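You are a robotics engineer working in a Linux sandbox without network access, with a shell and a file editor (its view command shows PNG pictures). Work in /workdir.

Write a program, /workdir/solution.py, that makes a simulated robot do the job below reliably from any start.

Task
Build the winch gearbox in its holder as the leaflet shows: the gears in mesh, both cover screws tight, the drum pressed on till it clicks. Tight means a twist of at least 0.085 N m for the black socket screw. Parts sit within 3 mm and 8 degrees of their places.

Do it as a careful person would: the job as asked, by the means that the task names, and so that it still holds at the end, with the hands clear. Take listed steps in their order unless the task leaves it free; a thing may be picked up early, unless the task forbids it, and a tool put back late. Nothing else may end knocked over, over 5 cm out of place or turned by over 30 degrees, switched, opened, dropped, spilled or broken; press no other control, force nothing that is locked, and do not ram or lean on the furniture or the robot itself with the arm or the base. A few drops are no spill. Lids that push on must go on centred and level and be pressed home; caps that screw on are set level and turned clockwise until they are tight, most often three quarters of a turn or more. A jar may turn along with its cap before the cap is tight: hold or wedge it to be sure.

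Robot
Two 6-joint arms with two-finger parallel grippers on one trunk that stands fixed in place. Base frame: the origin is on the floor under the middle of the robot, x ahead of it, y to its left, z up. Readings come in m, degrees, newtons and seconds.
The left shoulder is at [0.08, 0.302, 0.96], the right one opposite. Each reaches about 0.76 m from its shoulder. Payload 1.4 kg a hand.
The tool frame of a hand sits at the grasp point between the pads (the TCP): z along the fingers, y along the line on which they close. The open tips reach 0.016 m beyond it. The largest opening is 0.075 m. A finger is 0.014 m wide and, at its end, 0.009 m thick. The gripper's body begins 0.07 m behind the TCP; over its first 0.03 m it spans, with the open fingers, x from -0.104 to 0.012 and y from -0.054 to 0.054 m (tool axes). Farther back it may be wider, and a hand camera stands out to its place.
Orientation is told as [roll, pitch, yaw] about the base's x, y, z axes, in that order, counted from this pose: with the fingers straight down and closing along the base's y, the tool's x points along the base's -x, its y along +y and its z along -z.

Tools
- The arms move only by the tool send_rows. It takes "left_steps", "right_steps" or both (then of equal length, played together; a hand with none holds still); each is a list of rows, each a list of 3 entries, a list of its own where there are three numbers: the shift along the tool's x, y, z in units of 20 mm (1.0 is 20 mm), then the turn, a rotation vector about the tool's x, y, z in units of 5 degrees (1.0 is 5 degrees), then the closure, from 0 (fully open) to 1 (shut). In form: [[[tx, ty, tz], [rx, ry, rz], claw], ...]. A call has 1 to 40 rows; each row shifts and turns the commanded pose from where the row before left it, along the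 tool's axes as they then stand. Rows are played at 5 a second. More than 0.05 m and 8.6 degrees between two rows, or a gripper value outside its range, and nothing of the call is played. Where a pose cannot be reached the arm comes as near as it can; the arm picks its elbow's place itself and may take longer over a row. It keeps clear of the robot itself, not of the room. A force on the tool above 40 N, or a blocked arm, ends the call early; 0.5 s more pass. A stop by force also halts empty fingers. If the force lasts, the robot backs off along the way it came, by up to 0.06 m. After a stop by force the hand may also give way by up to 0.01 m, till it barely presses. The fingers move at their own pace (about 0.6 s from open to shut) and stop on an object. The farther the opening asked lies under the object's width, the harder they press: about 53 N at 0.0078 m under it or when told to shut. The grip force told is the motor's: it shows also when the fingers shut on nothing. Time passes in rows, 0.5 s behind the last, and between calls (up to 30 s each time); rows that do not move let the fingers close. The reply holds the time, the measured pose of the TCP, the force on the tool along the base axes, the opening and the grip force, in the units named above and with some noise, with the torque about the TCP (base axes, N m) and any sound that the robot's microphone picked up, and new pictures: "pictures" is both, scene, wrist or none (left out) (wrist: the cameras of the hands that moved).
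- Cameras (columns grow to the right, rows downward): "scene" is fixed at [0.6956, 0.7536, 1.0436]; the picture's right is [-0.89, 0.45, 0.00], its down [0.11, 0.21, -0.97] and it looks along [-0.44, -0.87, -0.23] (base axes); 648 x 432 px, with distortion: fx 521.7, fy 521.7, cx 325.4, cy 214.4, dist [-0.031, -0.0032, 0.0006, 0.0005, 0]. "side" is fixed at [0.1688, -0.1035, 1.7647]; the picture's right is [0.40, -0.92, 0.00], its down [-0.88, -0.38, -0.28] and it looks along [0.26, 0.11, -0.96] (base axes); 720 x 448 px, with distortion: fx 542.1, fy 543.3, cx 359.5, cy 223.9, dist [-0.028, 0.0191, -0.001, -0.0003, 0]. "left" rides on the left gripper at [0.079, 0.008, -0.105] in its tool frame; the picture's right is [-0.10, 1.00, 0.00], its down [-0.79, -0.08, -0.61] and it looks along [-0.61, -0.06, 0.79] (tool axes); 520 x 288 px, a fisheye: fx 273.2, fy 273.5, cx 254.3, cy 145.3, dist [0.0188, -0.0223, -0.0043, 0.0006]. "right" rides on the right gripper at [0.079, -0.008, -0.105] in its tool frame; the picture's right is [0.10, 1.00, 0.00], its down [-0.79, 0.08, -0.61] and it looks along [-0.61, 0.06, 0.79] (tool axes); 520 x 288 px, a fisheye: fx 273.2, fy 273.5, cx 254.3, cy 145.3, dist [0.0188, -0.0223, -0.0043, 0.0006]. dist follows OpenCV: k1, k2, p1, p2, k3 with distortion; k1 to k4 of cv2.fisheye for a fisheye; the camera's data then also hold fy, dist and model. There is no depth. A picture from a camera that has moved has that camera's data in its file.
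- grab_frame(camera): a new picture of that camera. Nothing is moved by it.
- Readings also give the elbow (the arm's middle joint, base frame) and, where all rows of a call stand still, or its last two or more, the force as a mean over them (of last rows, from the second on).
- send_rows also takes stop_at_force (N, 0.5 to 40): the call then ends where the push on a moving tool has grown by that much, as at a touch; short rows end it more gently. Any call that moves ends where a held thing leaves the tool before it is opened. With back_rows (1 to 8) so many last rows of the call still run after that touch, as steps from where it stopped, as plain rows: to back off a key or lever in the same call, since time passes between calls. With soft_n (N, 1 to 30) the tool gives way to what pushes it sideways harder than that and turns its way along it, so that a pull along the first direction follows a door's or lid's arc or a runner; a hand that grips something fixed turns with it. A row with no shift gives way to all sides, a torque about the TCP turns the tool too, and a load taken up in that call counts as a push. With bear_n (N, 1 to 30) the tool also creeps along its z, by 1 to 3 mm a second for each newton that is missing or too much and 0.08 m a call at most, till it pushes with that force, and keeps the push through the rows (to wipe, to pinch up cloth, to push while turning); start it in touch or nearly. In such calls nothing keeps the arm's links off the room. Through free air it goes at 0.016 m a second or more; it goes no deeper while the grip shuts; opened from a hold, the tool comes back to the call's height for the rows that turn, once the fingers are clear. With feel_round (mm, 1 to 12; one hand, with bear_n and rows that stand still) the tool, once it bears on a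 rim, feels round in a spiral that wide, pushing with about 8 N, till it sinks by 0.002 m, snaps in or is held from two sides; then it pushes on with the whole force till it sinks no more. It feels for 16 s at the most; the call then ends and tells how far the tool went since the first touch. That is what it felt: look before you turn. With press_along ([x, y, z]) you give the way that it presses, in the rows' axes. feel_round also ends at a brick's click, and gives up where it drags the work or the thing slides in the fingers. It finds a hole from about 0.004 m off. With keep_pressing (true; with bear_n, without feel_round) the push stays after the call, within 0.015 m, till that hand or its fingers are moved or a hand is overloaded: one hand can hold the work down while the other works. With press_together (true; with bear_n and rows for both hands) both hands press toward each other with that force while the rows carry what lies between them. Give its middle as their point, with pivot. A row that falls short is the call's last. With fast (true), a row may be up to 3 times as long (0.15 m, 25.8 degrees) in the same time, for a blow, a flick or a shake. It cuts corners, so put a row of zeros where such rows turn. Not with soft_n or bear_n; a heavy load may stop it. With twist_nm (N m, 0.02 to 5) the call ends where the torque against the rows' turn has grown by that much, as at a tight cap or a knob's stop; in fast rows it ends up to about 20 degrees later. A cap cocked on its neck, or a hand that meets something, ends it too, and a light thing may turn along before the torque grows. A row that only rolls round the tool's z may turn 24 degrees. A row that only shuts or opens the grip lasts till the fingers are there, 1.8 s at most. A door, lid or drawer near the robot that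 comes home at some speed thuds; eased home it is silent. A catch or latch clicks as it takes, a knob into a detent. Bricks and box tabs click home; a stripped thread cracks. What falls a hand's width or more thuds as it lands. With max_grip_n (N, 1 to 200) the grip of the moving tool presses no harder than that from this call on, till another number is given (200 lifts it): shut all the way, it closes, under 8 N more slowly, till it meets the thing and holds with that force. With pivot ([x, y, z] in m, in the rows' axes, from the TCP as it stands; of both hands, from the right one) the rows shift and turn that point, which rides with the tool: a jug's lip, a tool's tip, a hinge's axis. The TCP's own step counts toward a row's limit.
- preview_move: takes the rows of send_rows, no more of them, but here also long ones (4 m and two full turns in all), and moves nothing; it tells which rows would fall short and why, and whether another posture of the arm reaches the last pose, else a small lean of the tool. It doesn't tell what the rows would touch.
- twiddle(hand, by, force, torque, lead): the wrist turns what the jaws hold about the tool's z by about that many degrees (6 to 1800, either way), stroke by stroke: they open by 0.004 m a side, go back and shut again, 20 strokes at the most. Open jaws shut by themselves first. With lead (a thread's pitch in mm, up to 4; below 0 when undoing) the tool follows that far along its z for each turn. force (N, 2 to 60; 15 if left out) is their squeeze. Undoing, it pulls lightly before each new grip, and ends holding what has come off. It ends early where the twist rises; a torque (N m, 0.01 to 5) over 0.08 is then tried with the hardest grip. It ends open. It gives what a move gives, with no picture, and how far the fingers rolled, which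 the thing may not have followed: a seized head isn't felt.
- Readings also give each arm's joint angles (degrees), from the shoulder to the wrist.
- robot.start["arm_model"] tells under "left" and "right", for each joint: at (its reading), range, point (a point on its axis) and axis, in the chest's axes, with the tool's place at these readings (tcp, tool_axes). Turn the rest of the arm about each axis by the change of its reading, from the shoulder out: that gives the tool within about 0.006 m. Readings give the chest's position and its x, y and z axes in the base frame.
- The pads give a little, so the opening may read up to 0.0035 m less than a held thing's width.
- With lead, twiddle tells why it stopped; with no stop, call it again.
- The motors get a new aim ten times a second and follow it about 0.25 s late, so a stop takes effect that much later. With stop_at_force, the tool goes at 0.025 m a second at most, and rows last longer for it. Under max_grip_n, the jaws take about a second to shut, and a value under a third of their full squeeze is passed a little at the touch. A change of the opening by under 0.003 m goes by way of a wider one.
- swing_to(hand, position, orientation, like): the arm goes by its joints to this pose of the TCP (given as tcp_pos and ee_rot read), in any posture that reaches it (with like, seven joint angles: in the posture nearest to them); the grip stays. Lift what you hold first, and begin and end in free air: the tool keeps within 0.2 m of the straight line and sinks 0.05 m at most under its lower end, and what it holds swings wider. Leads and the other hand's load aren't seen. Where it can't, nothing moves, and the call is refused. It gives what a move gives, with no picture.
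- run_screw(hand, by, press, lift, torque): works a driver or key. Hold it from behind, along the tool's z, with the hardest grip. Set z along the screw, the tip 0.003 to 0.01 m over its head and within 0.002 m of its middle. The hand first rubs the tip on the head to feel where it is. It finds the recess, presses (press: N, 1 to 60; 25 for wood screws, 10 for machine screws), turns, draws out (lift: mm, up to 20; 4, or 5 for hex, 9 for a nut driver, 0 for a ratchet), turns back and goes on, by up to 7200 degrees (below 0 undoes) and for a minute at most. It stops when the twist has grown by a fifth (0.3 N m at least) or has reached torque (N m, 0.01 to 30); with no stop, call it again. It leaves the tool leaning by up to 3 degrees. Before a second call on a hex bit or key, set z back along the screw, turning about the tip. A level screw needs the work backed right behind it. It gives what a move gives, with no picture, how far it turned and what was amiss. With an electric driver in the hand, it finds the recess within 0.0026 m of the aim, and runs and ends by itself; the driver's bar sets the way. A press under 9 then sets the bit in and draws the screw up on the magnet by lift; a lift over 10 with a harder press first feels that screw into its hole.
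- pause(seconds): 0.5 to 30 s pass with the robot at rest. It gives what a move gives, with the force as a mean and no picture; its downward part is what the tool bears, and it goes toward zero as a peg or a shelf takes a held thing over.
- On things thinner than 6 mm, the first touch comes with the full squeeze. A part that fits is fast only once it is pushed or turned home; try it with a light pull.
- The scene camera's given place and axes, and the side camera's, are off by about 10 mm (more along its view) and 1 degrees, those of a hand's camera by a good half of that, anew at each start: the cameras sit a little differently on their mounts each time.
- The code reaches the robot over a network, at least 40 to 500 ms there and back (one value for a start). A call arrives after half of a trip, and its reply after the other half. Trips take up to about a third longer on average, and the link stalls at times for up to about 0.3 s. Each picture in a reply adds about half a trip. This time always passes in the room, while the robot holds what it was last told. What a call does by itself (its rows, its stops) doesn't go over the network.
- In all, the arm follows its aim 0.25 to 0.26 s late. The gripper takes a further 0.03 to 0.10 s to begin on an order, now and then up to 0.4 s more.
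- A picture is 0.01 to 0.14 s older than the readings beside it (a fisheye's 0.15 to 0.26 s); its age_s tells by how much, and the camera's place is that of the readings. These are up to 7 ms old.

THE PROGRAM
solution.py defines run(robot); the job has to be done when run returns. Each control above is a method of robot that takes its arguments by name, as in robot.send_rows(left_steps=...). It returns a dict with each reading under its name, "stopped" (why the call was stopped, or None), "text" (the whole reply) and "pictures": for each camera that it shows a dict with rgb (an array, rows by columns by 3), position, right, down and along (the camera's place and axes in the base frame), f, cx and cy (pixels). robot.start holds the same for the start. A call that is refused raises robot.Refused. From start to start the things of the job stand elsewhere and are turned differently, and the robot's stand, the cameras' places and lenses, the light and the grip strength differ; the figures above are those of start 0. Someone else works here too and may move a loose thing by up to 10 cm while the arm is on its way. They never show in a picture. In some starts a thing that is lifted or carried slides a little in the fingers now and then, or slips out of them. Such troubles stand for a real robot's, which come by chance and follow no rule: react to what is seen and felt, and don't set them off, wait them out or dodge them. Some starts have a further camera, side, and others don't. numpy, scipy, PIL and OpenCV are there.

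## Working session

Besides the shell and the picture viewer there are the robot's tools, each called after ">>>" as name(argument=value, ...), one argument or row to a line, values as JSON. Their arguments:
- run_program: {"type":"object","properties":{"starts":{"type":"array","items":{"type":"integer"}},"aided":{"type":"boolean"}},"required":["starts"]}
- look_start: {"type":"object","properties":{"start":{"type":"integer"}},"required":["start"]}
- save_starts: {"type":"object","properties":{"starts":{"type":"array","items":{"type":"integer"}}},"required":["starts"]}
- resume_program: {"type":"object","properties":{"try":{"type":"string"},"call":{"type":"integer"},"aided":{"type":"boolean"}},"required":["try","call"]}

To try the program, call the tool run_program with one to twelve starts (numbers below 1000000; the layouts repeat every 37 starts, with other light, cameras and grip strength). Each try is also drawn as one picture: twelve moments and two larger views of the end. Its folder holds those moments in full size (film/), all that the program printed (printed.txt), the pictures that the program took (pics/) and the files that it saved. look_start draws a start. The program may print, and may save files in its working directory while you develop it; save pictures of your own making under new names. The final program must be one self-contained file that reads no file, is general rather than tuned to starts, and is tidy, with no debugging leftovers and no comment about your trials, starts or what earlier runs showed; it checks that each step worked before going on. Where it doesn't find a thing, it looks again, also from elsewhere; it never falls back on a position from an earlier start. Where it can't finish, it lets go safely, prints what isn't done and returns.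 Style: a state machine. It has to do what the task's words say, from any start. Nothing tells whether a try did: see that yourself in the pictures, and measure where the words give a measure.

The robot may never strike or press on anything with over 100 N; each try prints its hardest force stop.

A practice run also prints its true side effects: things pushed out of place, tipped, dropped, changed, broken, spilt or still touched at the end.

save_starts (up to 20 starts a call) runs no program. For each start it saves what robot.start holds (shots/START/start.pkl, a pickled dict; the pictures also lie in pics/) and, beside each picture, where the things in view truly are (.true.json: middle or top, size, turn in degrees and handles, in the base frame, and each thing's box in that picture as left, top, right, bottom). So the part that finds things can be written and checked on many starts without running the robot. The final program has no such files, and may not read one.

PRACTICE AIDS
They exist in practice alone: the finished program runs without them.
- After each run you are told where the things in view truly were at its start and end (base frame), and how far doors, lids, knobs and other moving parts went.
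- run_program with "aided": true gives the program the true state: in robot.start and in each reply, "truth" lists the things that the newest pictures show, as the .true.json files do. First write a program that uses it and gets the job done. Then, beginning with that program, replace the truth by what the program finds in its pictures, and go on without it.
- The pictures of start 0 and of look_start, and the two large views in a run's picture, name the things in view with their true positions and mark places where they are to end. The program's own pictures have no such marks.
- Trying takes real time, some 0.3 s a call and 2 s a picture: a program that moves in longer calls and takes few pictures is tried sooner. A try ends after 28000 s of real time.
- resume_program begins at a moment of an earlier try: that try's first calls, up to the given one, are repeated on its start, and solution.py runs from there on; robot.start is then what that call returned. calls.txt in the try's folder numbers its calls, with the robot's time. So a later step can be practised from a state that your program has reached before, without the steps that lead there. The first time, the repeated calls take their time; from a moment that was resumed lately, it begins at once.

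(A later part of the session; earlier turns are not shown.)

>>> run_program(
  starts=[100,101,102,103,104,105,106,107,108,109,110,111],
)

```text
start 100: the program ran to its end; ended at 1094 s after 418 calls; force stops 0; side effects: none; picture: runs/044_start100/film.png
truly, at the start (base frame, m): bronze bush middle [0.605, 0.262, 0.747], turned 93.0 degrees; short steel shaft middle [0.54, 0.189, 0.769], turned -90.0 degrees; bronze bush middle [0.299, 0.255, 0.747], turned -33.0 degrees; short steel shaft middle [0.54, 0.155, 0.769], turned -90.0 degrees; bronze bush middle [0.296, 0.05, 0.747], turned 69.0 degrees; long steel shaft middle [0.54, 0.121, 0.777], turned -90.0 degrees; black spacer middle [0.403, 0.202, 0.744], turned 40.0 degrees; orange double gear middle [0.337, 0.12, 0.749], turned -158.0 degrees; white pinion middle [0.662, 0.227, 0.749], turned 75.0 degrees; blue output gear middle [0.284, -0.056, 0.744], turned -176.0 degrees; clear gearbox cover middle [0.409, -0.184, 0.753], turned -118.0 degrees; black socket screw middle [0.306, -0.151, 0.748], turned 113.0 degrees; black socket screw middle [0.518, -0.213, 0.748], turned 128.0 degrees; red winch drum middle [0.517, -0.042, 0.751], turned 10.0 degrees; address label middle [0.496, 0.39, 0.815], turned -90.0 degrees; purple gearbox case middle [0.38, 0.0, 0.763], turned -90.0 degrees
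truly, at the end (base frame, m): bronze bush middle [0.38, 0.009, 0.755], turned 176.0 degrees; short steel shaft middle [0.38, 0.039, 0.77], turned -78.0 degrees; bronze bush middle [0.38, 0.039, 0.755], turned -80.0 degrees; bronze bush middle [0.38, -0.021, 0.755], turned 44.0 degrees; long steel shaft middle [0.38, -0.021, 0.777], turned -114.0 degrees; orange double gear middle [0.38, 0.009, 0.771], turned 176.0 degrees; white pinion middle [0.38, 0.039, 0.771], turned -20.0 degrees; blue output gear middle [0.38, -0.021, 0.775], turned -122.0 degrees; clear gearbox cover middle [0.38, 0.002, 0.785], turned -91.0 degrees; black socket screw middle [0.38, -0.058, 0.786], turned -86.0 degrees; black socket screw middle [0.38, 0.058, 0.786], turned -35.0 degrees; red winch drum middle [0.38, -0.021, 0.803], turned 118.0 degrees; teal mailer right inner wall middle [0.388, 0.534, 0.741], turned to -0.0 degrees (shut 90.0, open 0.0); teal mailer right front ear middle [0.311, 0.6, 0.741], turned to -0.0 degrees (shut 90.0, open 0.0); teal mailer right wall top middle [0.388, 0.563, 0.741], turned to -0.0 degrees (shut 90.0, open 0.0); address label middle [0.496, 0.39, 0.815], turned -90.0 degrees
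truly, parts that move: teal mailer right inner wall turns from 90 (shut) to 0 (open) degrees: -0 at the start, -0 to -0 on the way, -0 at the end; teal mailer right front ear turns from 90 (shut) to 0 (open) degrees: -0 at the start, -0 to -0 on the way, -0 at the end; teal mailer right wall top turns from 90 (shut) to 0 (open) degrees: -0 at the start, -0 to -0 on the way, -0 at the end

start 101: the program ran to its end; ended at 984 s after 434 calls; force stops 0; side effects: none; picture: runs/044_start101/film.png
truly, at the start (base frame, m): bronze bush middle [0.444, 0.143, 0.747], turned 107.0 degrees; short steel shaft middle [0.524, 0.06, 0.769], turned -92.0 degrees; bronze bush middle [0.259, 0.015, 0.747], turned -42.0 degrees; short steel shaft middle [0.523, 0.026, 0.769], turned -92.0 degrees; bronze bush middle [0.529, 0.128, 0.747], turned -138.0 degrees; long steel shaft middle [0.522, -0.008, 0.777], turned -92.0 degrees; black spacer middle [0.239, -0.192, 0.744], turned -135.0 degrees; orange double gear middle [0.348, 0.058, 0.749], turned -124.0 degrees; white pinion middle [0.599, -0.013, 0.749], turned -79.0 degrees; blue output gear middle [0.378, -0.251, 0.744], turned 121.0 degrees; clear gearbox cover middle [0.536, -0.222, 0.753], turned -88.0 degrees; black socket screw middle [0.508, -0.162, 0.764], turned -51.0 degrees; black socket screw middle [0.306, -0.246, 0.748], turned 162.0 degrees; red winch drum middle [0.407, -0.118, 0.751], turned -130.0 degrees; teal mailer right inner wall middle [0.338, 0.434, 0.741], turned to -0.0 degrees (shut 90.0, open 0.0); teal mailer right wall top middle [0.338, 0.463, 0.741], turned to -0.0 degrees (shut 90.0, open 0.0)
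truly, at the end (base frame, m): bronze bush middle [0.33, -0.062, 0.755], turned 46.0 degrees; short steel shaft middle [0.33, -0.092, 0.769], turned -134.0 degrees; bronze bush middle [0.329, -0.122, 0.755], turned 18.0 degrees; short steel shaft middle [0.33, -0.062, 0.769], turned -66.0 degrees; bronze bush middle [0.33, -0.092, 0.755], turned -173.0 degrees; long steel shaft middle [0.329, -0.122, 0.777], turned -92.0 degrees; black spacer middle [0.329, -0.122, 0.766], turned 179.0 degrees; orange double gear middle [0.329, -0.092, 0.771], turned -54.0 degrees; white pinion middle [0.33, -0.062, 0.771], turned 54.0 degrees; blue output gear middle [0.329, -0.122, 0.775], turned -176.0 degrees; clear gearbox cover middle [0.33, -0.1, 0.785], turned -90.0 degrees; black socket screw middle [0.33, -0.158, 0.786], turned 137.0 degrees; black socket screw middle [0.33, -0.042, 0.786], turned -13.0 degrees; red winch drum middle [0.329, -0.122, 0.803], turned -165.0 degrees; teal mailer right front ear middle [0.262, 0.499, 0.741], turned to -0.0 degrees (shut 90.0, open 0.0); teal mailer right inner wall middle [0.338, 0.434, 0.741], turned to -0.0 degrees (shut 90.0, open 0.0)
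truly, parts that move: teal mailer right inner wall turns from 90 (shut) to 0 (open) degrees: -0 at the start, -0 to -0 on the way, -0 at the end; teal mailer right wall top turns from 90 (shut) to 0 (open) degrees: -0 at the start, -0 to -0 on the way, -0 at the end; teal mailer right front ear turns from 90 (shut) to 0 (open) degrees: -0 at the start, -0 to -0 on the way, -0 at the end

start 102: the program ran to its end; ended at 1080 s after 443 calls; force stops 0; side effects: none; picture: runs/044_start102/film.png
truly, at the start (base frame, m): bronze bush middle [0.292, 0.314, 0.747], turned 100.0 degrees; short steel shaft middle [0.412, 0.325, 0.769], turned -91.0 degrees; bronze bush middle [0.478, 0.398, 0.747], turned -45.0 degrees; short steel shaft middle [0.412, 0.291, 0.769], turned -91.0 degrees; bronze bush middle [0.519, 0.182, 0.747], turned -142.0 degrees; long steel shaft middle [0.411, 0.257, 0.777], turned -91.0 degrees; black spacer middle [0.352, 0.106, 0.744], turned -109.0 degrees; orange double gear middle [0.183, 0.144, 0.749], turned -86.0 degrees; white pinion middle [0.231, -0.104, 0.749], turned -11.0 degrees; blue output gear middle [0.516, 0.014, 0.744], turned -87.0 degrees; clear gearbox cover middle [0.427, -0.053, 0.753], turned -82.0 degrees; black socket screw middle [0.534, 0.244, 0.748], turned 172.0 degrees; black socket screw middle [0.501, -0.034, 0.748], turned -123.0 degrees; red winch drum middle [0.311, -0.053, 0.751], turned 97.0 degrees; red-handled hex key middle [0.408, 0.155, 0.789], turned -91.0 degrees; drilled parts block middle [0.41, 0.241, 0.752], turned -91.0 degrees
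truly, at the end (base frame, m): bronze bush middle [0.28, 0.138, 0.755], turned 22.0 degrees; short steel shaft middle [0.28, 0.138, 0.769], turned -179.0 degrees; short steel shaft middle [0.281, 0.108, 0.769], turned -176.0 degrees; bronze bush middle [0.28, 0.078, 0.755], turned -32.0 degrees; long steel shaft middle [0.28, 0.078, 0.777], turned -123.0 degrees; orange double gear middle [0.281, 0.109, 0.771], turned -134.0 degrees; white pinion middle [0.28, 0.138, 0.771], turned 13.0 degrees; blue output gear middle [0.28, 0.079, 0.775], turned 117.0 degrees; clear gearbox cover middle [0.281, 0.101, 0.785], turned -90.0 degrees; black socket screw middle [0.28, 0.158, 0.786], turned -49.0 degrees; black socket screw middle [0.28, 0.042, 0.786], turned 17.0 degrees; red winch drum middle [0.28, 0.078, 0.803], turned 60.0 degrees; address label middle [0.396, 0.49, 0.815], turned -90.0 degrees; label feeder middle [0.441, 0.49, 0.777], turned -90.0 degrees; teal mailer right inner wall middle [0.288, 0.634, 0.741], turned to -0.0 degrees (shut 90.0, open 0.0); teal mailer right wall top middle [0.288, 0.663, 0.741], turned to -0.0 degrees (shut 90.0, open 0.0)
truly, parts that move: teal mailer right inner wall turns from 90 (shut) to 0 (open) degrees: -0 at the start, -0 to -0 on the way, -0 at the end; teal mailer right wall top turns from 90 (shut) to 0 (open) degrees: -0 at the start, -0 to -0 on the way, -0 at the end

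start 103: the program ran to its end; ended at 1622 s after 824 calls; force stops 0; side effects: none; picture: runs/044_start103/film.png
truly, at the start (base frame, m): bronze bush middle [0.477, 0.018, 0.747], turned 180.0 degrees; short steel shaft middle [0.556, 0.154, 0.769], turned -90.0 degrees; bronze bush middle [0.249, -0.124, 0.747], turned -145.0 degrees; short steel shaft middle [0.555, 0.12, 0.769], turned -90.0 degrees; bronze bush middle [0.435, 0.283, 0.747], turned -115.0 degrees; long steel shaft middle [0.555, 0.086, 0.777], turned -90.0 degrees; black spacer middle [0.253, 0.269, 0.744], turned -53.0 degrees; orange double gear middle [0.331, 0.147, 0.749], turned -96.0 degrees; white pinion middle [0.499, 0.167, 0.749], turned -164.0 degrees; blue output gear middle [0.239, 0.005, 0.744], turned -77.0 degrees; clear gearbox cover middle [0.425, -0.155, 0.753], turned -90.0 degrees; black socket screw middle [0.255, 0.111, 0.748], turned 110.0 degrees; black socket screw middle [0.264, -0.09, 0.748], turned -109.0 degrees; red winch drum middle [0.416, 0.032, 0.751], turned -58.0 degrees; purple gearbox case middle [0.33, 0.0, 0.763], turned -90.0 degrees; cover rest middle [0.425, -0.152, 0.745], turned -90.0 degrees
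truly, at the end (base frame, m): bronze bush middle [0.331, 0.008, 0.755], turned -158.0 degrees; short steel shaft middle [0.33, 0.038, 0.77], turned -67.0 degrees; bronze bush middle [0.331, -0.023, 0.758], turned -157.0 degrees; short steel shaft middle [0.331, 0.009, 0.77], turned -128.0 degrees; bronze bush middle [0.33, 0.037, 0.755], turned -153.0 degrees; long steel shaft middle [0.338, -0.026, 0.775], turned -124.0 degrees; orange double gear middle [0.331, 0.009, 0.771], turned -157.0 degrees; white pinion middle [0.33, 0.038, 0.771], turned 116.0 degrees; blue output gear middle [0.338, -0.026, 0.777], turned -59.0 degrees; clear gearbox cover middle [0.279, -0.005, 0.752], turned 96.0 degrees; black socket screw middle [0.255, 0.111, 0.748], turned 110.0 degrees; black socket screw middle [0.264, -0.09, 0.748], turned -109.0 degrees; red winch drum middle [0.416, 0.032, 0.751], turned -58.0 degrees; address label middle [0.446, 0.39, 0.815], turned -90.0 degrees; teal mailer right inner wall middle [0.338, 0.534, 0.741], turned to -0.0 degrees (shut 90.0, open 0.0); teal mailer right wall top middle [0.338, 0.563, 0.741], turned to -0.0 degrees (shut 90.0, open 0.0)
truly, parts that move: teal mailer right inner wall turns from 90 (shut) to 0 (open) degrees: -0 at the start, -0 to -0 on the way, -0 at the end; teal mailer right wall top turns from 90 (shut) to 0 (open) degrees: -0 at the start, -0 to -0 on the way, -0 at the end
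thread: the cover does not go in
thread: the cover does not go in
thread: the cover does not go in
thread: the cover does not go in
thread: the cover does not go in
thread: the cover does not go in
thread: the cover does not go in
thread: the cover does not go in
not done: fit the cover
not done: fit the screw
not done: fit the screw
not done: start the screw
not done: tighten the screw
not done: tighten the screw
not done: fit the drum

start 104: the program ran to its end; ended at 1087 s after 450 calls; force stops 0; side effects: none; picture: runs/044_start104/film.png
truly, at the start (base frame, m): bronze bush middle [0.629, 0.112, 0.747], turned -23.0 degrees; short steel shaft middle [0.565, 0.181, 0.769], turned -91.0 degrees; bronze bush middle [0.48, 0.069, 0.747], turned -176.0 degrees; short steel shaft middle [0.564, 0.147, 0.769], turned -91.0 degrees; bronze bush middle [0.273, 0.149, 0.747], turned -87.0 degrees; long steel shaft middle [0.564, 0.113, 0.777], turned -91.0 degrees; black spacer middle [0.426, 0.17, 0.744], turned 64.0 degrees; orange double gear middle [0.326, -0.221, 0.749], turned 180.0 degrees; white pinion middle [0.354, 0.223, 0.749], turned 159.0 degrees; blue output gear middle [0.624, -0.157, 0.744], turned 84.0 degrees; clear gearbox cover middle [0.485, -0.157, 0.753], turned -119.0 degrees; black socket screw middle [0.295, 0.282, 0.748], turned 35.0 degrees; black socket screw middle [0.521, 0.282, 0.748], turned -109.0 degrees; red winch drum middle [0.274, -0.056, 0.751], turned 119.0 degrees; purple gearbox case middle [0.38, 0.0, 0.763], turned -90.0 degrees; address label middle [0.496, 0.39, 0.815], turned -90.0 degrees
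truly, at the end (base frame, m): bronze bush middle [0.38, 0.008, 0.755], turned -61.0 degrees; short steel shaft middle [0.381, 0.009, 0.769], turned -126.0 degrees; bronze bush middle [0.381, -0.021, 0.755], turned 157.0 degrees; short steel shaft middle [0.381, 0.038, 0.769], turned -27.0 degrees; bronze bush middle [0.381, 0.038, 0.755], turned -124.0 degrees; long steel shaft middle [0.38, -0.021, 0.777], turned -119.0 degrees; black spacer middle [0.381, -0.021, 0.766], turned 112.0 degrees; orange double gear middle [0.381, 0.009, 0.771], turned -108.0 degrees; white pinion middle [0.381, 0.038, 0.771], turned 105.0 degrees; blue output gear middle [0.381, -0.021, 0.775], turned -169.0 degrees; clear gearbox cover middle [0.381, 0.001, 0.785], turned -90.0 degrees; black socket screw middle [0.38, 0.058, 0.786], turned -176.0 degrees; black socket screw middle [0.38, -0.058, 0.786], turned 163.0 degrees; red winch drum middle [0.38, -0.021, 0.803], turned 107.0 degrees; teal mailer right inner wall middle [0.388, 0.534, 0.741], turned to -0.0 degrees (shut 90.0, open 0.0); teal mailer right wall top middle [0.388, 0.563, 0.741], turned to -0.0 degrees (shut 90.0, open 0.0)
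truly, parts that move: teal mailer right inner wall turns from 90 (shut) to 0 (open) degrees: -0 at the start, -0 to -0 on the way, -0 at the end; teal mailer right front ear turns from 90 (shut) to 0 (open) degrees: -0 at the start, -0 to -0 on the way, -0 at the end; teal mailer right wall top turns from 90 (shut) to 0 (open) degrees: -0 at the start, -0 to -0 on the way, -0 at the end
approach: the bush is not where it was

start 105: the program ran to its end; ended at 1211 s after 455 calls; force stops 0; side effects: none; picture: runs/044_start105/film.png
truly, at the start (base frame, m): bronze bush middle [0.336, 0.22, 0.747], turned 122.0 degrees; short steel shaft middle [0.541, 0.216, 0.769], turned -92.0 degrees; bronze bush middle [0.319, -0.128, 0.747], turned 147.0 degrees; short steel shaft middle [0.54, 0.182, 0.769], turned -92.0 degrees; bronze bush middle [0.475, 0.234, 0.747], turned 179.0 degrees; long steel shaft middle [0.539, 0.148, 0.777], turned -92.0 degrees; black spacer middle [0.455, 0.279, 0.744], turned 124.0 degrees; orange double gear middle [0.469, -0.03, 0.749], turned 89.0 degrees; white pinion middle [0.44, 0.156, 0.749], turned 42.0 degrees; blue output gear middle [0.483, -0.106, 0.744], turned 35.0 degrees; clear gearbox cover middle [0.58, -0.127, 0.753], turned -110.0 degrees; black socket screw middle [0.615, 0.011, 0.748], turned -163.0 degrees; black socket screw middle [0.432, 0.041, 0.748], turned -43.0 degrees; red winch drum middle [0.261, 0.1, 0.751], turned -124.0 degrees; purple gearbox case middle [0.38, 0.0, 0.763], turned -90.0 degrees; red-handled hex key middle [0.536, 0.046, 0.789], turned -92.0 degrees
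truly, at the end (base frame, m): bronze bush middle [0.381, 0.038, 0.755], turned 69.0 degrees; short steel shaft middle [0.38, 0.038, 0.769], turned 102.0 degrees; bronze bush middle [0.38, -0.022, 0.755], turned 165.0 degrees; short steel shaft middle [0.38, 0.008, 0.769], turned 168.0 degrees; long steel shaft middle [0.38, -0.022, 0.777], turned -115.0 degrees; orange double gear middle [0.381, 0.008, 0.771], turned -176.0 degrees; white pinion middle [0.381, 0.038, 0.771], turned -15.0 degrees; blue output gear middle [0.38, -0.022, 0.775], turned 82.0 degrees; clear gearbox cover middle [0.38, 0.0, 0.785], turned -90.0 degrees; black socket screw middle [0.38, -0.058, 0.786], turned -13.0 degrees; black socket screw middle [0.38, 0.058, 0.786], turned 74.0 degrees; red winch drum middle [0.38, -0.022, 0.803], turned -112.0 degrees; teal mailer right inner wall middle [0.388, 0.534, 0.741], turned to -0.0 degrees (shut 90.0, open 0.0); teal mailer right front ear middle [0.312, 0.599, 0.741], turned to -0.0 degrees (shut 90.0, open 0.0); teal mailer right wall top middle [0.388, 0.563, 0.741], turned to -0.0 degrees (shut 90.0, open 0.0); address label middle [0.496, 0.39, 0.815], turned -90.0 degrees
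truly, parts that move: teal mailer right inner wall turns from 90 (shut) to 0 (open) degrees: -0 at the start, -0 to -0 on the way, -0 at the end; teal mailer right front ear turns from 90 (shut) to 0 (open) degrees: -0 at the start, -0 to -0 on the way, -0 at the end; teal mailer right wall top turns from 90 (shut) to 0 (open) degrees: -0 at the start, -0 to -0 on the way, -0 at the end
approach: the bush is not where it was
run_down: the part has slipped out of the fingers

start 106: the program ran to its end; ended at 1034 s after 426 calls; force stops 0; side effects: none; picture: runs/044_start106/film.png
truly, at the start (base frame, m): bronze bush middle [0.299, 0.272, 0.747], turned 98.0 degrees; short steel shaft middle [0.516, 0.267, 0.769], turned -96.0 degrees; bronze bush middle [0.387, 0.242, 0.747], turned 117.0 degrees; short steel shaft middle [0.512, 0.233, 0.769], turned -96.0 degrees; bronze bush middle [0.28, 0.201, 0.747], turned -176.0 degrees; long steel shaft middle [0.509, 0.2, 0.777], turned -96.0 degrees; black spacer middle [0.605, 0.078, 0.744], turned -93.0 degrees; orange double gear middle [0.225, 0.024, 0.749], turned -96.0 degrees; white pinion middle [0.361, 0.199, 0.749], turned -141.0 degrees; blue output gear middle [0.505, -0.15, 0.744], turned 177.0 degrees; clear gearbox cover middle [0.504, -0.005, 0.753], turned -93.0 degrees; black socket screw middle [0.447, -0.068, 0.748], turned -69.0 degrees; black socket screw middle [0.461, -0.162, 0.748], turned -153.0 degrees; red winch drum middle [0.246, 0.139, 0.751], turned -78.0 degrees; purple gearbox case middle [0.33, 0.05, 0.763], turned -90.0 degrees; red-handled hex key middle [0.498, 0.098, 0.789], turned -96.0 degrees
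truly, at the end (base frame, m): bronze bush middle [0.33, 0.059, 0.755], turned 38.0 degrees; short steel shaft middle [0.33, 0.088, 0.769], turned 168.0 degrees; bronze bush middle [0.33, 0.029, 0.755], turned 118.0 degrees; short steel shaft middle [0.33, 0.059, 0.769], turned -167.0 degrees; bronze bush middle [0.33, 0.088, 0.755], turned 120.0 degrees; long steel shaft middle [0.33, 0.029, 0.777], turned -134.0 degrees; black spacer middle [0.33, 0.029, 0.766], turned 43.0 degrees; orange double gear middle [0.33, 0.059, 0.771], turned -111.0 degrees; white pinion middle [0.33, 0.088, 0.771], turned 150.0 degrees; blue output gear middle [0.33, 0.029, 0.775], turned -134.0 degrees; clear gearbox cover middle [0.33, 0.05, 0.785], turned -90.0 degrees; black socket screw middle [0.33, 0.108, 0.786], turned 102.0 degrees; black socket screw middle [0.33, -0.008, 0.786], turned 29.0 degrees; red winch drum middle [0.33, 0.029, 0.803], turned -42.0 degrees; address label middle [0.446, 0.44, 0.815], turned -90.0 degrees; teal mailer right inner wall middle [0.338, 0.584, 0.741], turned to -0.0 degrees (shut 90.0, open 0.0)
truly, parts that move: teal mailer right inner wall turns from 90 (shut) to 0 (open) degrees: -0 at the start, -0 to -0 on the way, -0 at the end

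start 107: the program ran to its end; ended at 1072 s after 447 calls; force stops 0; side effects: none; picture: runs/044_start107/film.png
truly, at the start (base frame, m): bronze bush middle [0.28, -0.008, 0.747], turned -137.0 degrees; short steel shaft middle [0.592, 0.202, 0.769], turned -95.0 degrees; bronze bush middle [0.431, 0.351, 0.747], turned 144.0 degrees; short steel shaft middle [0.588, 0.168, 0.769], turned -95.0 degrees; bronze bush middle [0.454, 0.07, 0.747], turned -108.0 degrees; long steel shaft middle [0.585, 0.134, 0.777], turned -95.0 degrees; black spacer middle [0.44, -0.097, 0.744], turned 98.0 degrees; orange double gear middle [0.294, -0.073, 0.749], turned 45.0 degrees; white pinion middle [0.277, 0.074, 0.749], turned -129.0 degrees; blue output gear middle [0.334, 0.143, 0.744], turned -38.0 degrees; clear gearbox cover middle [0.554, -0.089, 0.753], turned -70.0 degrees; black socket screw middle [0.473, 0.22, 0.748], turned 135.0 degrees; black socket screw middle [0.37, -0.188, 0.748], turned -173.0 degrees; red winch drum middle [0.314, -0.218, 0.751], turned -92.0 degrees; purple gearbox case middle [0.38, 0.0, 0.763], turned -90.0 degrees; teal mailer right front ear middle [0.312, 0.599, 0.741], turned to -0.0 degrees (shut 90.0, open 0.0)
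truly, at the end (base frame, m): bronze bush middle [0.381, 0.038, 0.755], turned 169.0 degrees; short steel shaft middle [0.38, 0.038, 0.769], turned -36.0 degrees; bronze bush middle [0.38, 0.008, 0.755], turned -165.0 degrees; short steel shaft middle [0.38, 0.009, 0.769], turned -108.0 degrees; bronze bush middle [0.38, -0.022, 0.755], turned -131.0 degrees; long steel shaft middle [0.38, -0.022, 0.777], turned -126.0 degrees; black spacer middle [0.38, -0.022, 0.766], turned 95.0 degrees; orange double gear middle [0.38, 0.009, 0.771], turned 94.0 degrees; white pinion middle [0.38, 0.038, 0.771], turned -143.0 degrees; blue output gear middle [0.38, -0.022, 0.775], turned -70.0 degrees; clear gearbox cover middle [0.38, 0.001, 0.785], turned -90.0 degrees; black socket screw middle [0.38, 0.058, 0.786], turned -87.0 degrees; black socket screw middle [0.38, -0.058, 0.786], turned 0.0 degrees; red winch drum middle [0.38, -0.022, 0.803], turned -68.0 degrees; teal mailer right front ear middle [0.312, 0.599, 0.741], turned to -0.0 degrees (shut 90.0, open 0.0); teal mailer right inner wall middle [0.388, 0.534, 0.741], turned to -0.0 degrees (shut 90.0, open 0.0)
truly, parts that move: teal mailer right front ear turns from 90 (shut) to 0 (open) degrees: -0 at the start, -0 to -0 on the way, -0 at the end; teal mailer right inner wall turns from 90 (shut) to 0 (open) degrees: -0 at the start, -0 to -0 on the way, -0 at the end
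approach: the bush is not where it was

start 108: the program ran to its end; ended at 1031 s after 410 calls; force stops 0; side effects: none; picture: runs/044_start108/film.png
truly, at the start (base frame, m): bronze bush middle [0.407, 0.043, 0.747], turned 24.0 degrees; short steel shaft middle [0.424, 0.267, 0.769], turned -104.0 degrees; bronze bush middle [0.466, -0.001, 0.747], turned 33.0 degrees; short steel shaft middle [0.416, 0.234, 0.769], turned -104.0 degrees; bronze bush middle [0.234, 0.259, 0.747], turned 165.0 degrees; long steel shaft middle [0.408, 0.201, 0.777], turned -104.0 degrees; black spacer middle [0.257, 0.358, 0.744], turned -90.0 degrees; orange double gear middle [0.248, 0.196, 0.749], turned 119.0 degrees; white pinion middle [0.207, 0.308, 0.749], turned -1.0 degrees; blue output gear middle [0.293, -0.121, 0.744], turned 103.0 degrees; clear gearbox cover middle [0.433, -0.13, 0.753], turned -104.0 degrees; black socket screw middle [0.266, 0.258, 0.748], turned 5.0 degrees; black socket screw middle [0.479, 0.207, 0.748], turned 54.0 degrees; red winch drum middle [0.224, -0.138, 0.751], turned -86.0 degrees; red-handled hex key middle [0.384, 0.102, 0.789], turned -104.0 degrees; purple gearbox case middle [0.28, 0.05, 0.763], turned -90.0 degrees
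truly, at the end (base frame, m): short steel shaft middle [0.281, 0.089, 0.769], turned 169.0 degrees; bronze bush middle [0.28, 0.028, 0.755], turned 139.0 degrees; short steel shaft middle [0.281, 0.059, 0.769], turned 172.0 degrees; bronze bush middle [0.281, 0.059, 0.755], turned 157.0 degrees; long steel shaft middle [0.28, 0.029, 0.777], turned -144.0 degrees; black spacer middle [0.28, 0.029, 0.766], turned -132.0 degrees; orange double gear middle [0.281, 0.059, 0.771], turned 56.0 degrees; white pinion middle [0.281, 0.089, 0.771], turned -171.0 degrees; blue output gear middle [0.28, 0.029, 0.775], turned 137.0 degrees; clear gearbox cover middle [0.28, 0.051, 0.785], turned -90.0 degrees; black socket screw middle [0.28, -0.008, 0.786], turned -174.0 degrees; black socket screw middle [0.28, 0.108, 0.786], turned -168.0 degrees; red winch drum middle [0.28, 0.029, 0.803], turned -135.0 degrees; address label middle [0.396, 0.44, 0.815], turned -90.0 degrees; teal mailer right inner wall middle [0.288, 0.584, 0.741], turned to -0.0 degrees (shut 90.0, open 0.0); label feeder middle [0.441, 0.44, 0.777], turned -90.0 degrees
truly, parts that move: teal mailer right inner wall turns from 90 (shut) to 0 (open) degrees: -0 at the start, -0 to -0 on the way, -0 at the end

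start 109: the program ran to its end; ended at 1118 s after 454 calls; force stops 0; side effects: none; picture: runs/044_start109/film.png
truly, at the start (base frame, m): bronze bush middle [0.206, -0.049, 0.747], turned -13.0 degrees; short steel shaft middle [0.415, 0.329, 0.769], turned -107.0 degrees; bronze bush middle [0.245, 0.376, 0.747], turned 95.0 degrees; short steel shaft middle [0.406, 0.296, 0.769], turned -107.0 degrees; bronze bush middle [0.285, 0.186, 0.747], turned -143.0 degrees; long steel shaft middle [0.396, 0.264, 0.777], turned -107.0 degrees; black spacer middle [0.485, 0.31, 0.744], turned 163.0 degrees; orange double gear middle [0.399, 0.004, 0.749], turned 35.0 degrees; white pinion middle [0.272, 0.227, 0.749], turned -1.0 degrees; blue output gear middle [0.204, -0.124, 0.744], turned 156.0 degrees; clear gearbox cover middle [0.343, -0.154, 0.753], turned -92.0 degrees; black socket screw middle [0.216, -0.033, 0.748], turned 66.0 degrees; black socket screw middle [0.261, -0.131, 0.748], turned -53.0 degrees; red winch drum middle [0.184, 0.139, 0.751], turned 67.0 degrees; red-handled hex key middle [0.366, 0.166, 0.789], turned -107.0 degrees; purple gearbox case middle [0.28, 0.05, 0.763], turned -90.0 degrees
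truly, at the end (base frame, m): bronze bush middle [0.28, 0.059, 0.755], turned 57.0 degrees; short steel shaft middle [0.281, 0.089, 0.769], turned 167.0 degrees; bronze bush middle [0.281, 0.088, 0.755], turned -50.0 degrees; short steel shaft middle [0.28, 0.059, 0.769], turned -179.0 degrees; bronze bush middle [0.28, 0.029, 0.755], turned 16.0 degrees; black spacer middle [0.28, 0.029, 0.766], turned 176.0 degrees; orange double gear middle [0.28, 0.059, 0.771], turned -12.0 degrees; white pinion middle [0.28, 0.089, 0.771], turned -4.0 degrees; blue output gear middle [0.28, 0.029, 0.775], turned -45.0 degrees; clear gearbox cover middle [0.28, 0.051, 0.785], turned -91.0 degrees; black socket screw middle [0.28, -0.008, 0.786], turned -65.0 degrees; black socket screw middle [0.28, 0.108, 0.786], turned 60.0 degrees; red winch drum middle [0.28, 0.029, 0.803], turned 19.0 degrees; address label middle [0.396, 0.44, 0.815], turned -90.0 degrees; label feeder middle [0.441, 0.44, 0.777], turned -90.0 degrees; teal mailer right inner wall middle [0.288, 0.584, 0.741], turned to -0.0 degrees (shut 90.0, open 0.0)
truly, parts that move: teal mailer right inner wall turns from 90 (shut) to 0 (open) degrees: -0 at the start, -0 to -0 on the way, -0 at the end

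start 110: the program ran to its end; ended at 1451 s after 572 calls; force stops 0; side effects: none; picture: runs/044_start110/film.png
truly, at the start (base frame, m): bronze bush middle [0.278, 0.191, 0.747], turned 55.0 degrees; short steel shaft middle [0.476, 0.101, 0.769], turned -69.0 degrees; bronze bush middle [0.333, 0.184, 0.747], turned -8.0 degrees; short steel shaft middle [0.488, 0.069, 0.769], turned -69.0 degrees; bronze bush middle [0.602, 0.103, 0.747], turned -78.0 degrees; long steel shaft middle [0.501, 0.038, 0.777], turned -69.0 degrees; black spacer middle [0.613, 0.057, 0.744], turned 96.0 degrees; orange double gear middle [0.334, -0.198, 0.749], turned 160.0 degrees; white pinion middle [0.548, -0.193, 0.749], turned 128.0 degrees; blue output gear middle [0.304, -0.28, 0.744], turned -130.0 degrees; clear gearbox cover middle [0.463, -0.175, 0.753], turned -88.0 degrees; black socket screw middle [0.581, -0.241, 0.748], turned -152.0 degrees; black socket screw middle [0.473, 0.231, 0.748], turned 148.0 degrees; red winch drum middle [0.545, -0.125, 0.751], turned 42.0 degrees; purple gearbox case middle [0.38, -0.05, 0.763], turned -90.0 degrees; red-handled hex key middle [0.537, -0.057, 0.789], turned -69.0 degrees
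truly, at the end (base frame, m): bronze bush middle [0.38, -0.012, 0.755], turned -8.0 degrees; bronze bush middle [0.38, -0.072, 0.755], turned 9.0 degrees; short steel shaft middle [0.38, -0.012, 0.769], turned 4.0 degrees; bronze bush middle [0.38, -0.042, 0.755], turned -121.0 degrees; long steel shaft middle [0.38, -0.071, 0.777], turned -93.0 degrees; black spacer middle [0.38, -0.071, 0.766], turned -172.0 degrees; orange double gear middle [0.38, -0.041, 0.771], turned -128.0 degrees; white pinion middle [0.38, -0.011, 0.771], turned 126.0 degrees; blue output gear middle [0.38, -0.071, 0.775], turned -75.0 degrees; clear gearbox cover middle [0.38, -0.049, 0.785], turned -90.0 degrees; black socket screw middle [0.38, -0.108, 0.786], turned 45.0 degrees; black socket screw middle [0.38, 0.008, 0.786], turned -26.0 degrees; red winch drum middle [0.38, -0.071, 0.803], turned 151.0 degrees; teal mailer right front ear middle [0.312, 0.549, 0.741], turned to -0.0 degrees (shut 90.0, open 0.0); teal mailer right inner wall middle [0.388, 0.484, 0.741], turned to -0.0 degrees (shut 90.0, open 0.0); teal mailer right wall top middle [0.388, 0.513, 0.741], turned to -0.0 degrees (shut 90.0, open 0.0)
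truly, parts that move: teal mailer right front ear turns from 90 (shut) to 0 (open) degrees: -0 at the start, -0 to -0 on the way, -0 at the end; teal mailer right inner wall turns from 90 (shut) to 0 (open) degrees: -0 at the start, -0 to -0 on the way, -0 at the end; teal mailer right wall top turns from 90 (shut) to 0 (open) degrees: -0 at the start, -0 to -0 on the way, -0 at the end
grip: the fingers stand 0 mm apart on the spacer
choose: no way was found to take the spacer

start 111: the program ran to its end; ended at 1121 s after 439 calls; force stops 0; side effects: none; picture: runs/044_start111/film.png
truly, at the start (base frame, m): bronze bush middle [0.326, 0.185, 0.747], turned 90.0 degrees; short steel shaft middle [0.49, 0.239, 0.769], turned -90.0 degrees; bronze bush middle [0.232, 0.001, 0.747], turned -10.0 degrees; short steel shaft middle [0.49, 0.205, 0.769], turned -90.0 degrees; bronze bush middle [0.537, 0.311, 0.747], turned 48.0 degrees; long steel shaft middle [0.49, 0.171, 0.777], turned -90.0 degrees; black spacer middle [0.575, 0.107, 0.744], turned 117.0 degrees; orange double gear middle [0.568, 0.03, 0.749], turned 2.0 degrees; white pinion middle [0.426, 0.151, 0.749], turned -76.0 degrees; blue output gear middle [0.411, 0.008, 0.744], turned -174.0 degrees; clear gearbox cover middle [0.51, -0.115, 0.753], turned -111.0 degrees; black socket screw middle [0.585, 0.181, 0.748], turned -102.0 degrees; black socket screw middle [0.565, 0.271, 0.748], turned -16.0 degrees; red winch drum middle [0.371, -0.098, 0.751], turned -134.0 degrees; address label middle [0.446, 0.44, 0.815], turned -90.0 degrees; purple gearbox case middle [0.33, 0.05, 0.763], turned -90.0 degrees
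truly, at the end (base frame, m): bronze bush middle [0.331, 0.089, 0.755], turned 27.0 degrees; short steel shaft middle [0.331, 0.089, 0.769], turned -162.0 degrees; bronze bush middle [0.33, 0.029, 0.755], turned -14.0 degrees; short steel shaft middle [0.331, 0.059, 0.769], turned -174.0 degrees; bronze bush middle [0.33, 0.059, 0.755], turned 15.0 degrees; long steel shaft middle [0.33, 0.029, 0.777], turned -124.0 degrees; black spacer middle [0.33, 0.029, 0.766], turned -134.0 degrees; orange double gear middle [0.33, 0.059, 0.771], turned 12.0 degrees; white pinion middle [0.331, 0.089, 0.771], turned -150.0 degrees; blue output gear middle [0.33, 0.029, 0.775], turned 162.0 degrees; clear gearbox cover middle [0.33, 0.051, 0.785], turned -90.0 degrees; black socket screw middle [0.33, -0.008, 0.786], turned 25.0 degrees; black socket screw middle [0.33, 0.108, 0.786], turned 107.0 degrees; red winch drum middle [0.33, 0.029, 0.803], turned -122.0 degrees; address label middle [0.446, 0.44, 0.815], turned -90.0 degrees; teal mailer right inner wall middle [0.338, 0.584, 0.741], turned to -0.0 degrees (shut 90.0, open 0.0)
truly, parts that move: teal mailer right inner wall turns from 90 (shut) to 0 (open) degrees: -0 at the start, -0 to -0 on the way, -0 at the end
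```

```bash
cd /workdir; ls runs/044_start103 runs/044_start103/film; ls runs/044_start103/pics | wc -l; head -c 1500 runs/044_start103/calls.txt; cat runs/044_start103/printed.txt
```

```text
runs/044_start103:
calls.txt
film
film.png
pics
printed.txt
solution.py

runs/044_start103/film:
00_0s.png
01_52s.png
02_106s.png
03_178s.png
04_255s.png
05_402s.png
06_560s.png
07_811s.png
08_950s.png
09_1171s.png
10_1371s.png
11_1622s.png
574
1 5.9 s send_rows
2 6.7 s send_rows
3 9.7 s send_rows
4 10.5 s send_rows
5 13.2 s send_rows
6 14.1 s send_rows
7 19.0 s send_rows
8 19.8 s send_rows
9 22.5 s send_rows
10 23.4 s send_rows
11 26.3 s send_rows
12 27.1 s send_rows
13 31.1 s send_rows
14 31.9 s send_rows
15 36.2 s send_rows
16 37.0 s send_rows
17 42.2 s send_rows
18 43.0 s send_rows
19 46.0 s send_rows
20 46.8 s send_rows
21 52.4 s send_rows
22 58.1 s send_rows
23 58.9 s send_rows
24 61.6 s send_rows
25 62.5 s send_rows
26 65.4 s send_rows
27 66.2 s send_rows
28 70.1 s send_rows
29 71.0 s send_rows
30 75.3 s send_rows
31 76.1 s send_rows
32 81.1 s send_rows
33 81.9 s send_rows
34 84.8 s send_rows
35 85.7 s send_rows
36 106.2 s send_rows
37 106.5 s preview_move
38 111.0 s send_rows
39 111.8 s send_rows
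40 114.2 s send_rows
41 115.0 s send_rows
42 116.4 s send_rows
43 117.7 s send_rows
44 118.5 s send_rows
45 123.5 s send_rows
46 124.3 s send_rows
47 126.7 s send_rows
48 127.5 s send_rows
49 129.9 s send_rows
50 132.2 s send_rows
51 135.2 s send_rows
52 136.1 s send_rows
53 139.2 s send_rows
54 140.5 s send_rows
55 142.7 s send_rows
56 143.5 s send_rows
57 150.6 s send_rows
58 150.7 s preview_move
59 154.8 s send_rows
60 155.6 s send_rows
61 157.0 s send_rows
62 157.9 s send_rows
63 159.3 s send_rows
64 160.5 s send_rows
65 161.3 s send_rows
66 165.5 s send_rows
67 166.3 s send_rows
68 168.7 s send_rows
69 169.5 s send_rows
70 172.8 s send_rows
71 174.8 s send_rows
72 176.0 s send_rows
73 178.2 s send_rows
74 179.1thread: the cover does not go in
thread: the cover does not go in
thread: the cover does not go in
thread: the cover does not go in
thread: the cover does not go in
thread: the cover does not go in
thread: the cover does not go in
thread: the cover does not go in
not done: fit the cover
not done: fit the screw
not done: fit the screw
not done: start the screw
not done: tighten the screw
not done: tighten the screw
not done: fit the drum
```

View /workdir/runs/044_start103/film.png

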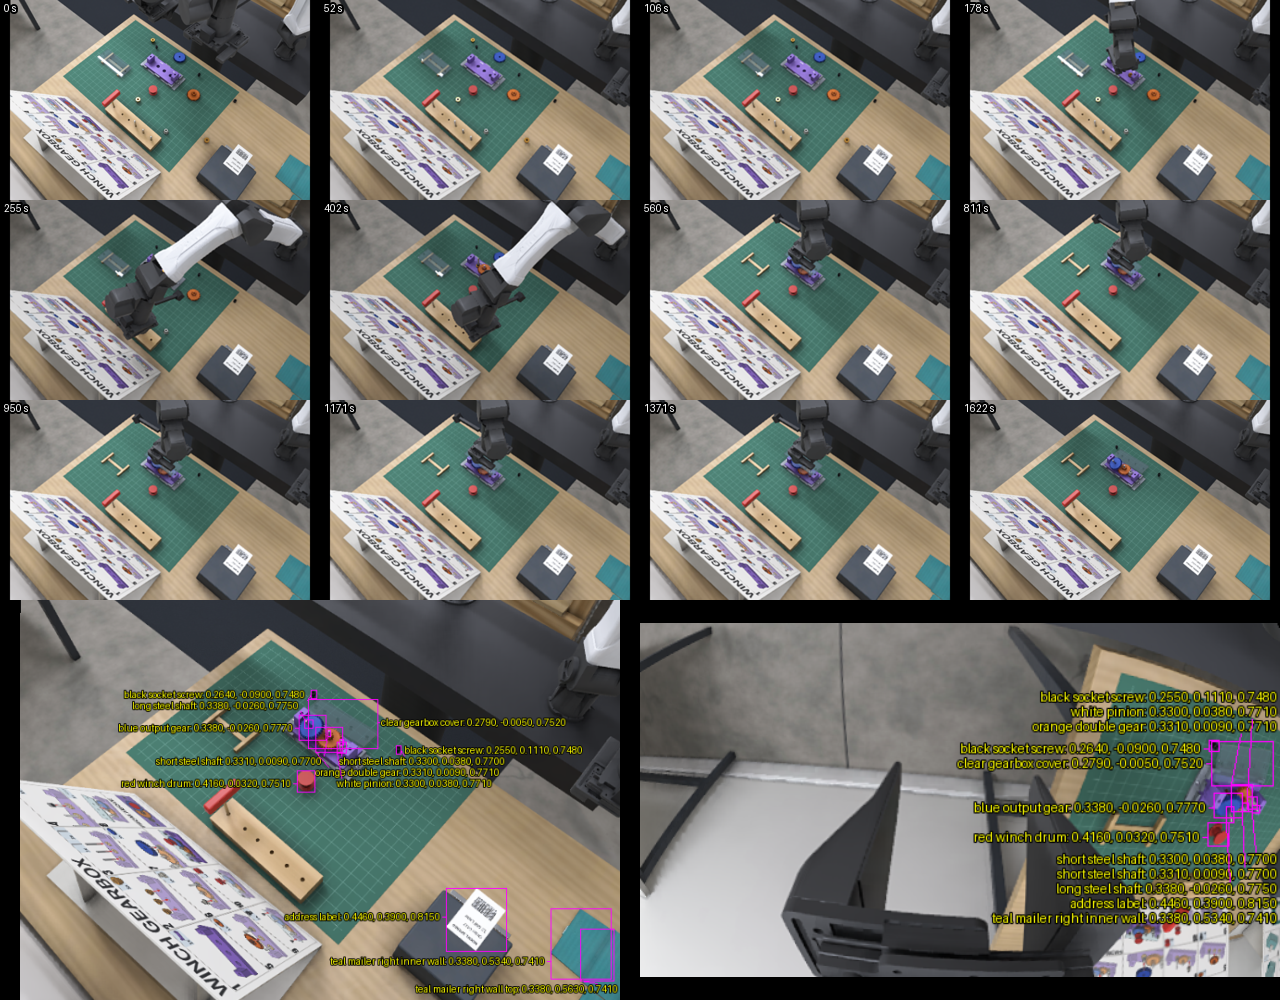

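```bash
cd /workdir && ls runs/044_start103/pics | grep png | tr '\n' ' ' | head -c 6000; echo; awk '$2>400 && $2<640' runs/044_start103/calls.txt | tr '\n' ';' | sed 's/ s send_rows//g'
```

```text
000_left.png 000_right.png 000_scene.png 000_side.png 003_left.png 005_left.png 008_left.png 011_left.png 013_left.png 016_left.png 018_left.png 021_left.png 025_left.png 027_left.png 032_right.png 034_right.png 037_right.png 039_right.png 042_right.png 045_right.png 048_right.png 053_left.png 056_left.png 059_left.png 062_left.png 064_left.png 069_left.png 074_left.png 079_right.png 081_right.png 085_right.png 087_right.png 090_right.png 096_right.png 101_left.png 103_left.png 106_left.png 109_left.png 111_left.png 117_left.png 120_left.png 122_left.png 126_left.png 128_left.png 130_left.png 135_left.png 138_left.png 141_left.png 144_left.png 146_left.png 148_left.png 153_left.png 156_left.png 158_left.png 162_left.png 164_left.png 166_left.png 171_left.png 173_left.png 175_left.png 179_left.png 181_left.png 184_left.png 186_left.png 188_left.png 195_left.png 199_left.png 201_left.png 204_left.png 206_left.png 208_left.png 216_left.png 219_left.png 221_left.png 225_left.png 227_left.png 229_left.png 237_left.png 240_left.png 242_left.png 245_left.png 247_left.png 249_left.png 259_left.png 264_right.png 266_right.png 269_right.png 272_right.png 274_right.png 278_right.png 281_right.png 284_right.png 287_right.png 290_right.png 294_right.png 297_right.png 300_right.png 303_right.png 306_right.png 310_right.png 313_right.png 316_right.png 319_right.png 322_right.png 325_right.png 329_right.png 332_right.png 335_right.png 338_right.png 341_right.png 345_right.png 348_right.png 351_right.png 353_right.png 356_right.png 359_right.png 361_right.png 365_right.png 368_right.png 371_right.png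 374_right.png 376_right.png 379_right.png 382_right.png 386_right.png 389_right.png 392_right.png 395_right.png 398_right.png 401_right.png 405_right.png 408_right.png 411_right.png 414_right.png 417_right.png 420_right.png 423_right.png 427_right.png 429_right.png 432_right.png 435_right.png 438_right.png 441_right.png 444_right.png 447_right.png 451_right.png 454_right.png 457_right.png 460_right.png 463_right.png 466_right.png 469_right.png 473_right.png 476_right.png 479_right.png 482_right.png 485_right.png 488_right.png 491_right.png 495_right.png 499_right.png 502_right.png 505_right.png 507_right.png 510_right.png 513_right.png 516_right.png 519_right.png 522_right.png 526_right.png 529_right.png 532_right.png 535_right.png 538_right.png 541_right.png 544_right.png 547_right.png 550_right.png 554_right.png 557_right.png 560_right.png 563_right.png 566_right.png 569_right.png 572_right.png 575_right.png 578_right.png 581_right.png 584_right.png 587_right.png 590_right.png 593_right.png 596_right.png 599_right.png 601_right.png 604_right.png 607_right.png 611_right.png 615_right.png 618_right.png 621_right.png 624_right.png 627_right.png 630_right.png 633_right.png 636_right.png 639_right.png 642_right.png 645_right.png 649_right.png 651_right.png 654_right.png 657_right.png 659_right.png 662_right.png 665_right.png 668_right.png 671_right.png 674_right.png 677_right.png 681_right.png 684_right.png 687_right.png 690_right.png 693_right.png 696_right.png 699_right.png 702_right.png 705_right.png 708_right.png 711_right.png 714_right.png 718_right.png 721_right.png 724_right.png 727_right.png 730_right.png 733_right.png 735_right.png 738_right.png 741_right.png 744_right.png 747_right.png 750_right.png 754_right.png 757_right.png 760_right.png 763_right.png 766_right.png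 769_right.png 772_right.png 775_right.png 778_right.png 781_right.png 784_right.png 787_right.png 790_right.png 794_right.png 797_right.png 800_right.png 803_right.png 806_right.png 809_right.png 811_right.png 814_right.png 817_right.png 820_right.png 823_right.png 826_right.png 829_right.png 832_right.png 836_right.png 839_right.png 842_right.png 845_right.png 848_right.png 851_right.png 854_right.png 857_right.png 860_right.png 863_right.png 866_right.png 869_right.png 872_right.png 875_right.png 879_right.png 882_right.png 
185 401.5;186 402.4;187 403.7;188 404.9;189 405.8;190 410.9;191 411.7;192 414.3;193 415.1;194 416.8;195 418.2;196 421.1;197 423.1;198 424.1;199 426.3;200 427.1;201 427.8 s preview_move;202 431.2;203 432.1;204 433.5;205 434.3;206 435.7;207 437.4;208 438.3;209 442.2;210 443.1;211 446.4;212 447.2;213 449.1;214 450.4;215 454.1;216 455.4;217 457.4;218 459.2;219 460.9;220 463.2;221 464.0;222 468.9;223 469.1 s preview_move;224 475.8;225 476.6;226 478.0;227 478.8;228 480.0;229 481.7;230 482.6;231 491.4;232 494.4;233 495.2;234 497.5;235 498.4;236 500.7;237 503.3;238 504.1;239 505.8;240 508.7;241 509.5;242 511.2;243 514.2;244 515.0;245 517.3;246 519.9;247 520.8;248 522.7;249 525.5;250 526.3;251 528.2;252 531.3;253 532.1;254 534.6;255 537.2;256 538.0;257 540.1;258 542.9;259 543.7;260 545.6;261 548.6;262 549.5;263 551.3;264 554.1;265 554.9;266 556.8;267 559.9;268 560.7;269 563.0;270 565.9;271 566.7;272 568.7;273 571.5;274 572.4;275 574.3;276 577.1;277 577.9;278 579.8;279 582.9;280 583.7;281 585.8;282 588.5;283 589.3;284 591.4;285 594.2;286 595.1;287 597.0;288 600.0;289 600.8;290 602.5;291 605.4;292 606.2;293 608.4;294 611.0;295 611.9;296 613.8;297 617.0;298 617.8;299 619.8;300 622.8;301 623.6;302 625.7;303 628.5;304 629.3;305 631.4;306 633.9;307 634.7;308 637.4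;309 638.2;
```

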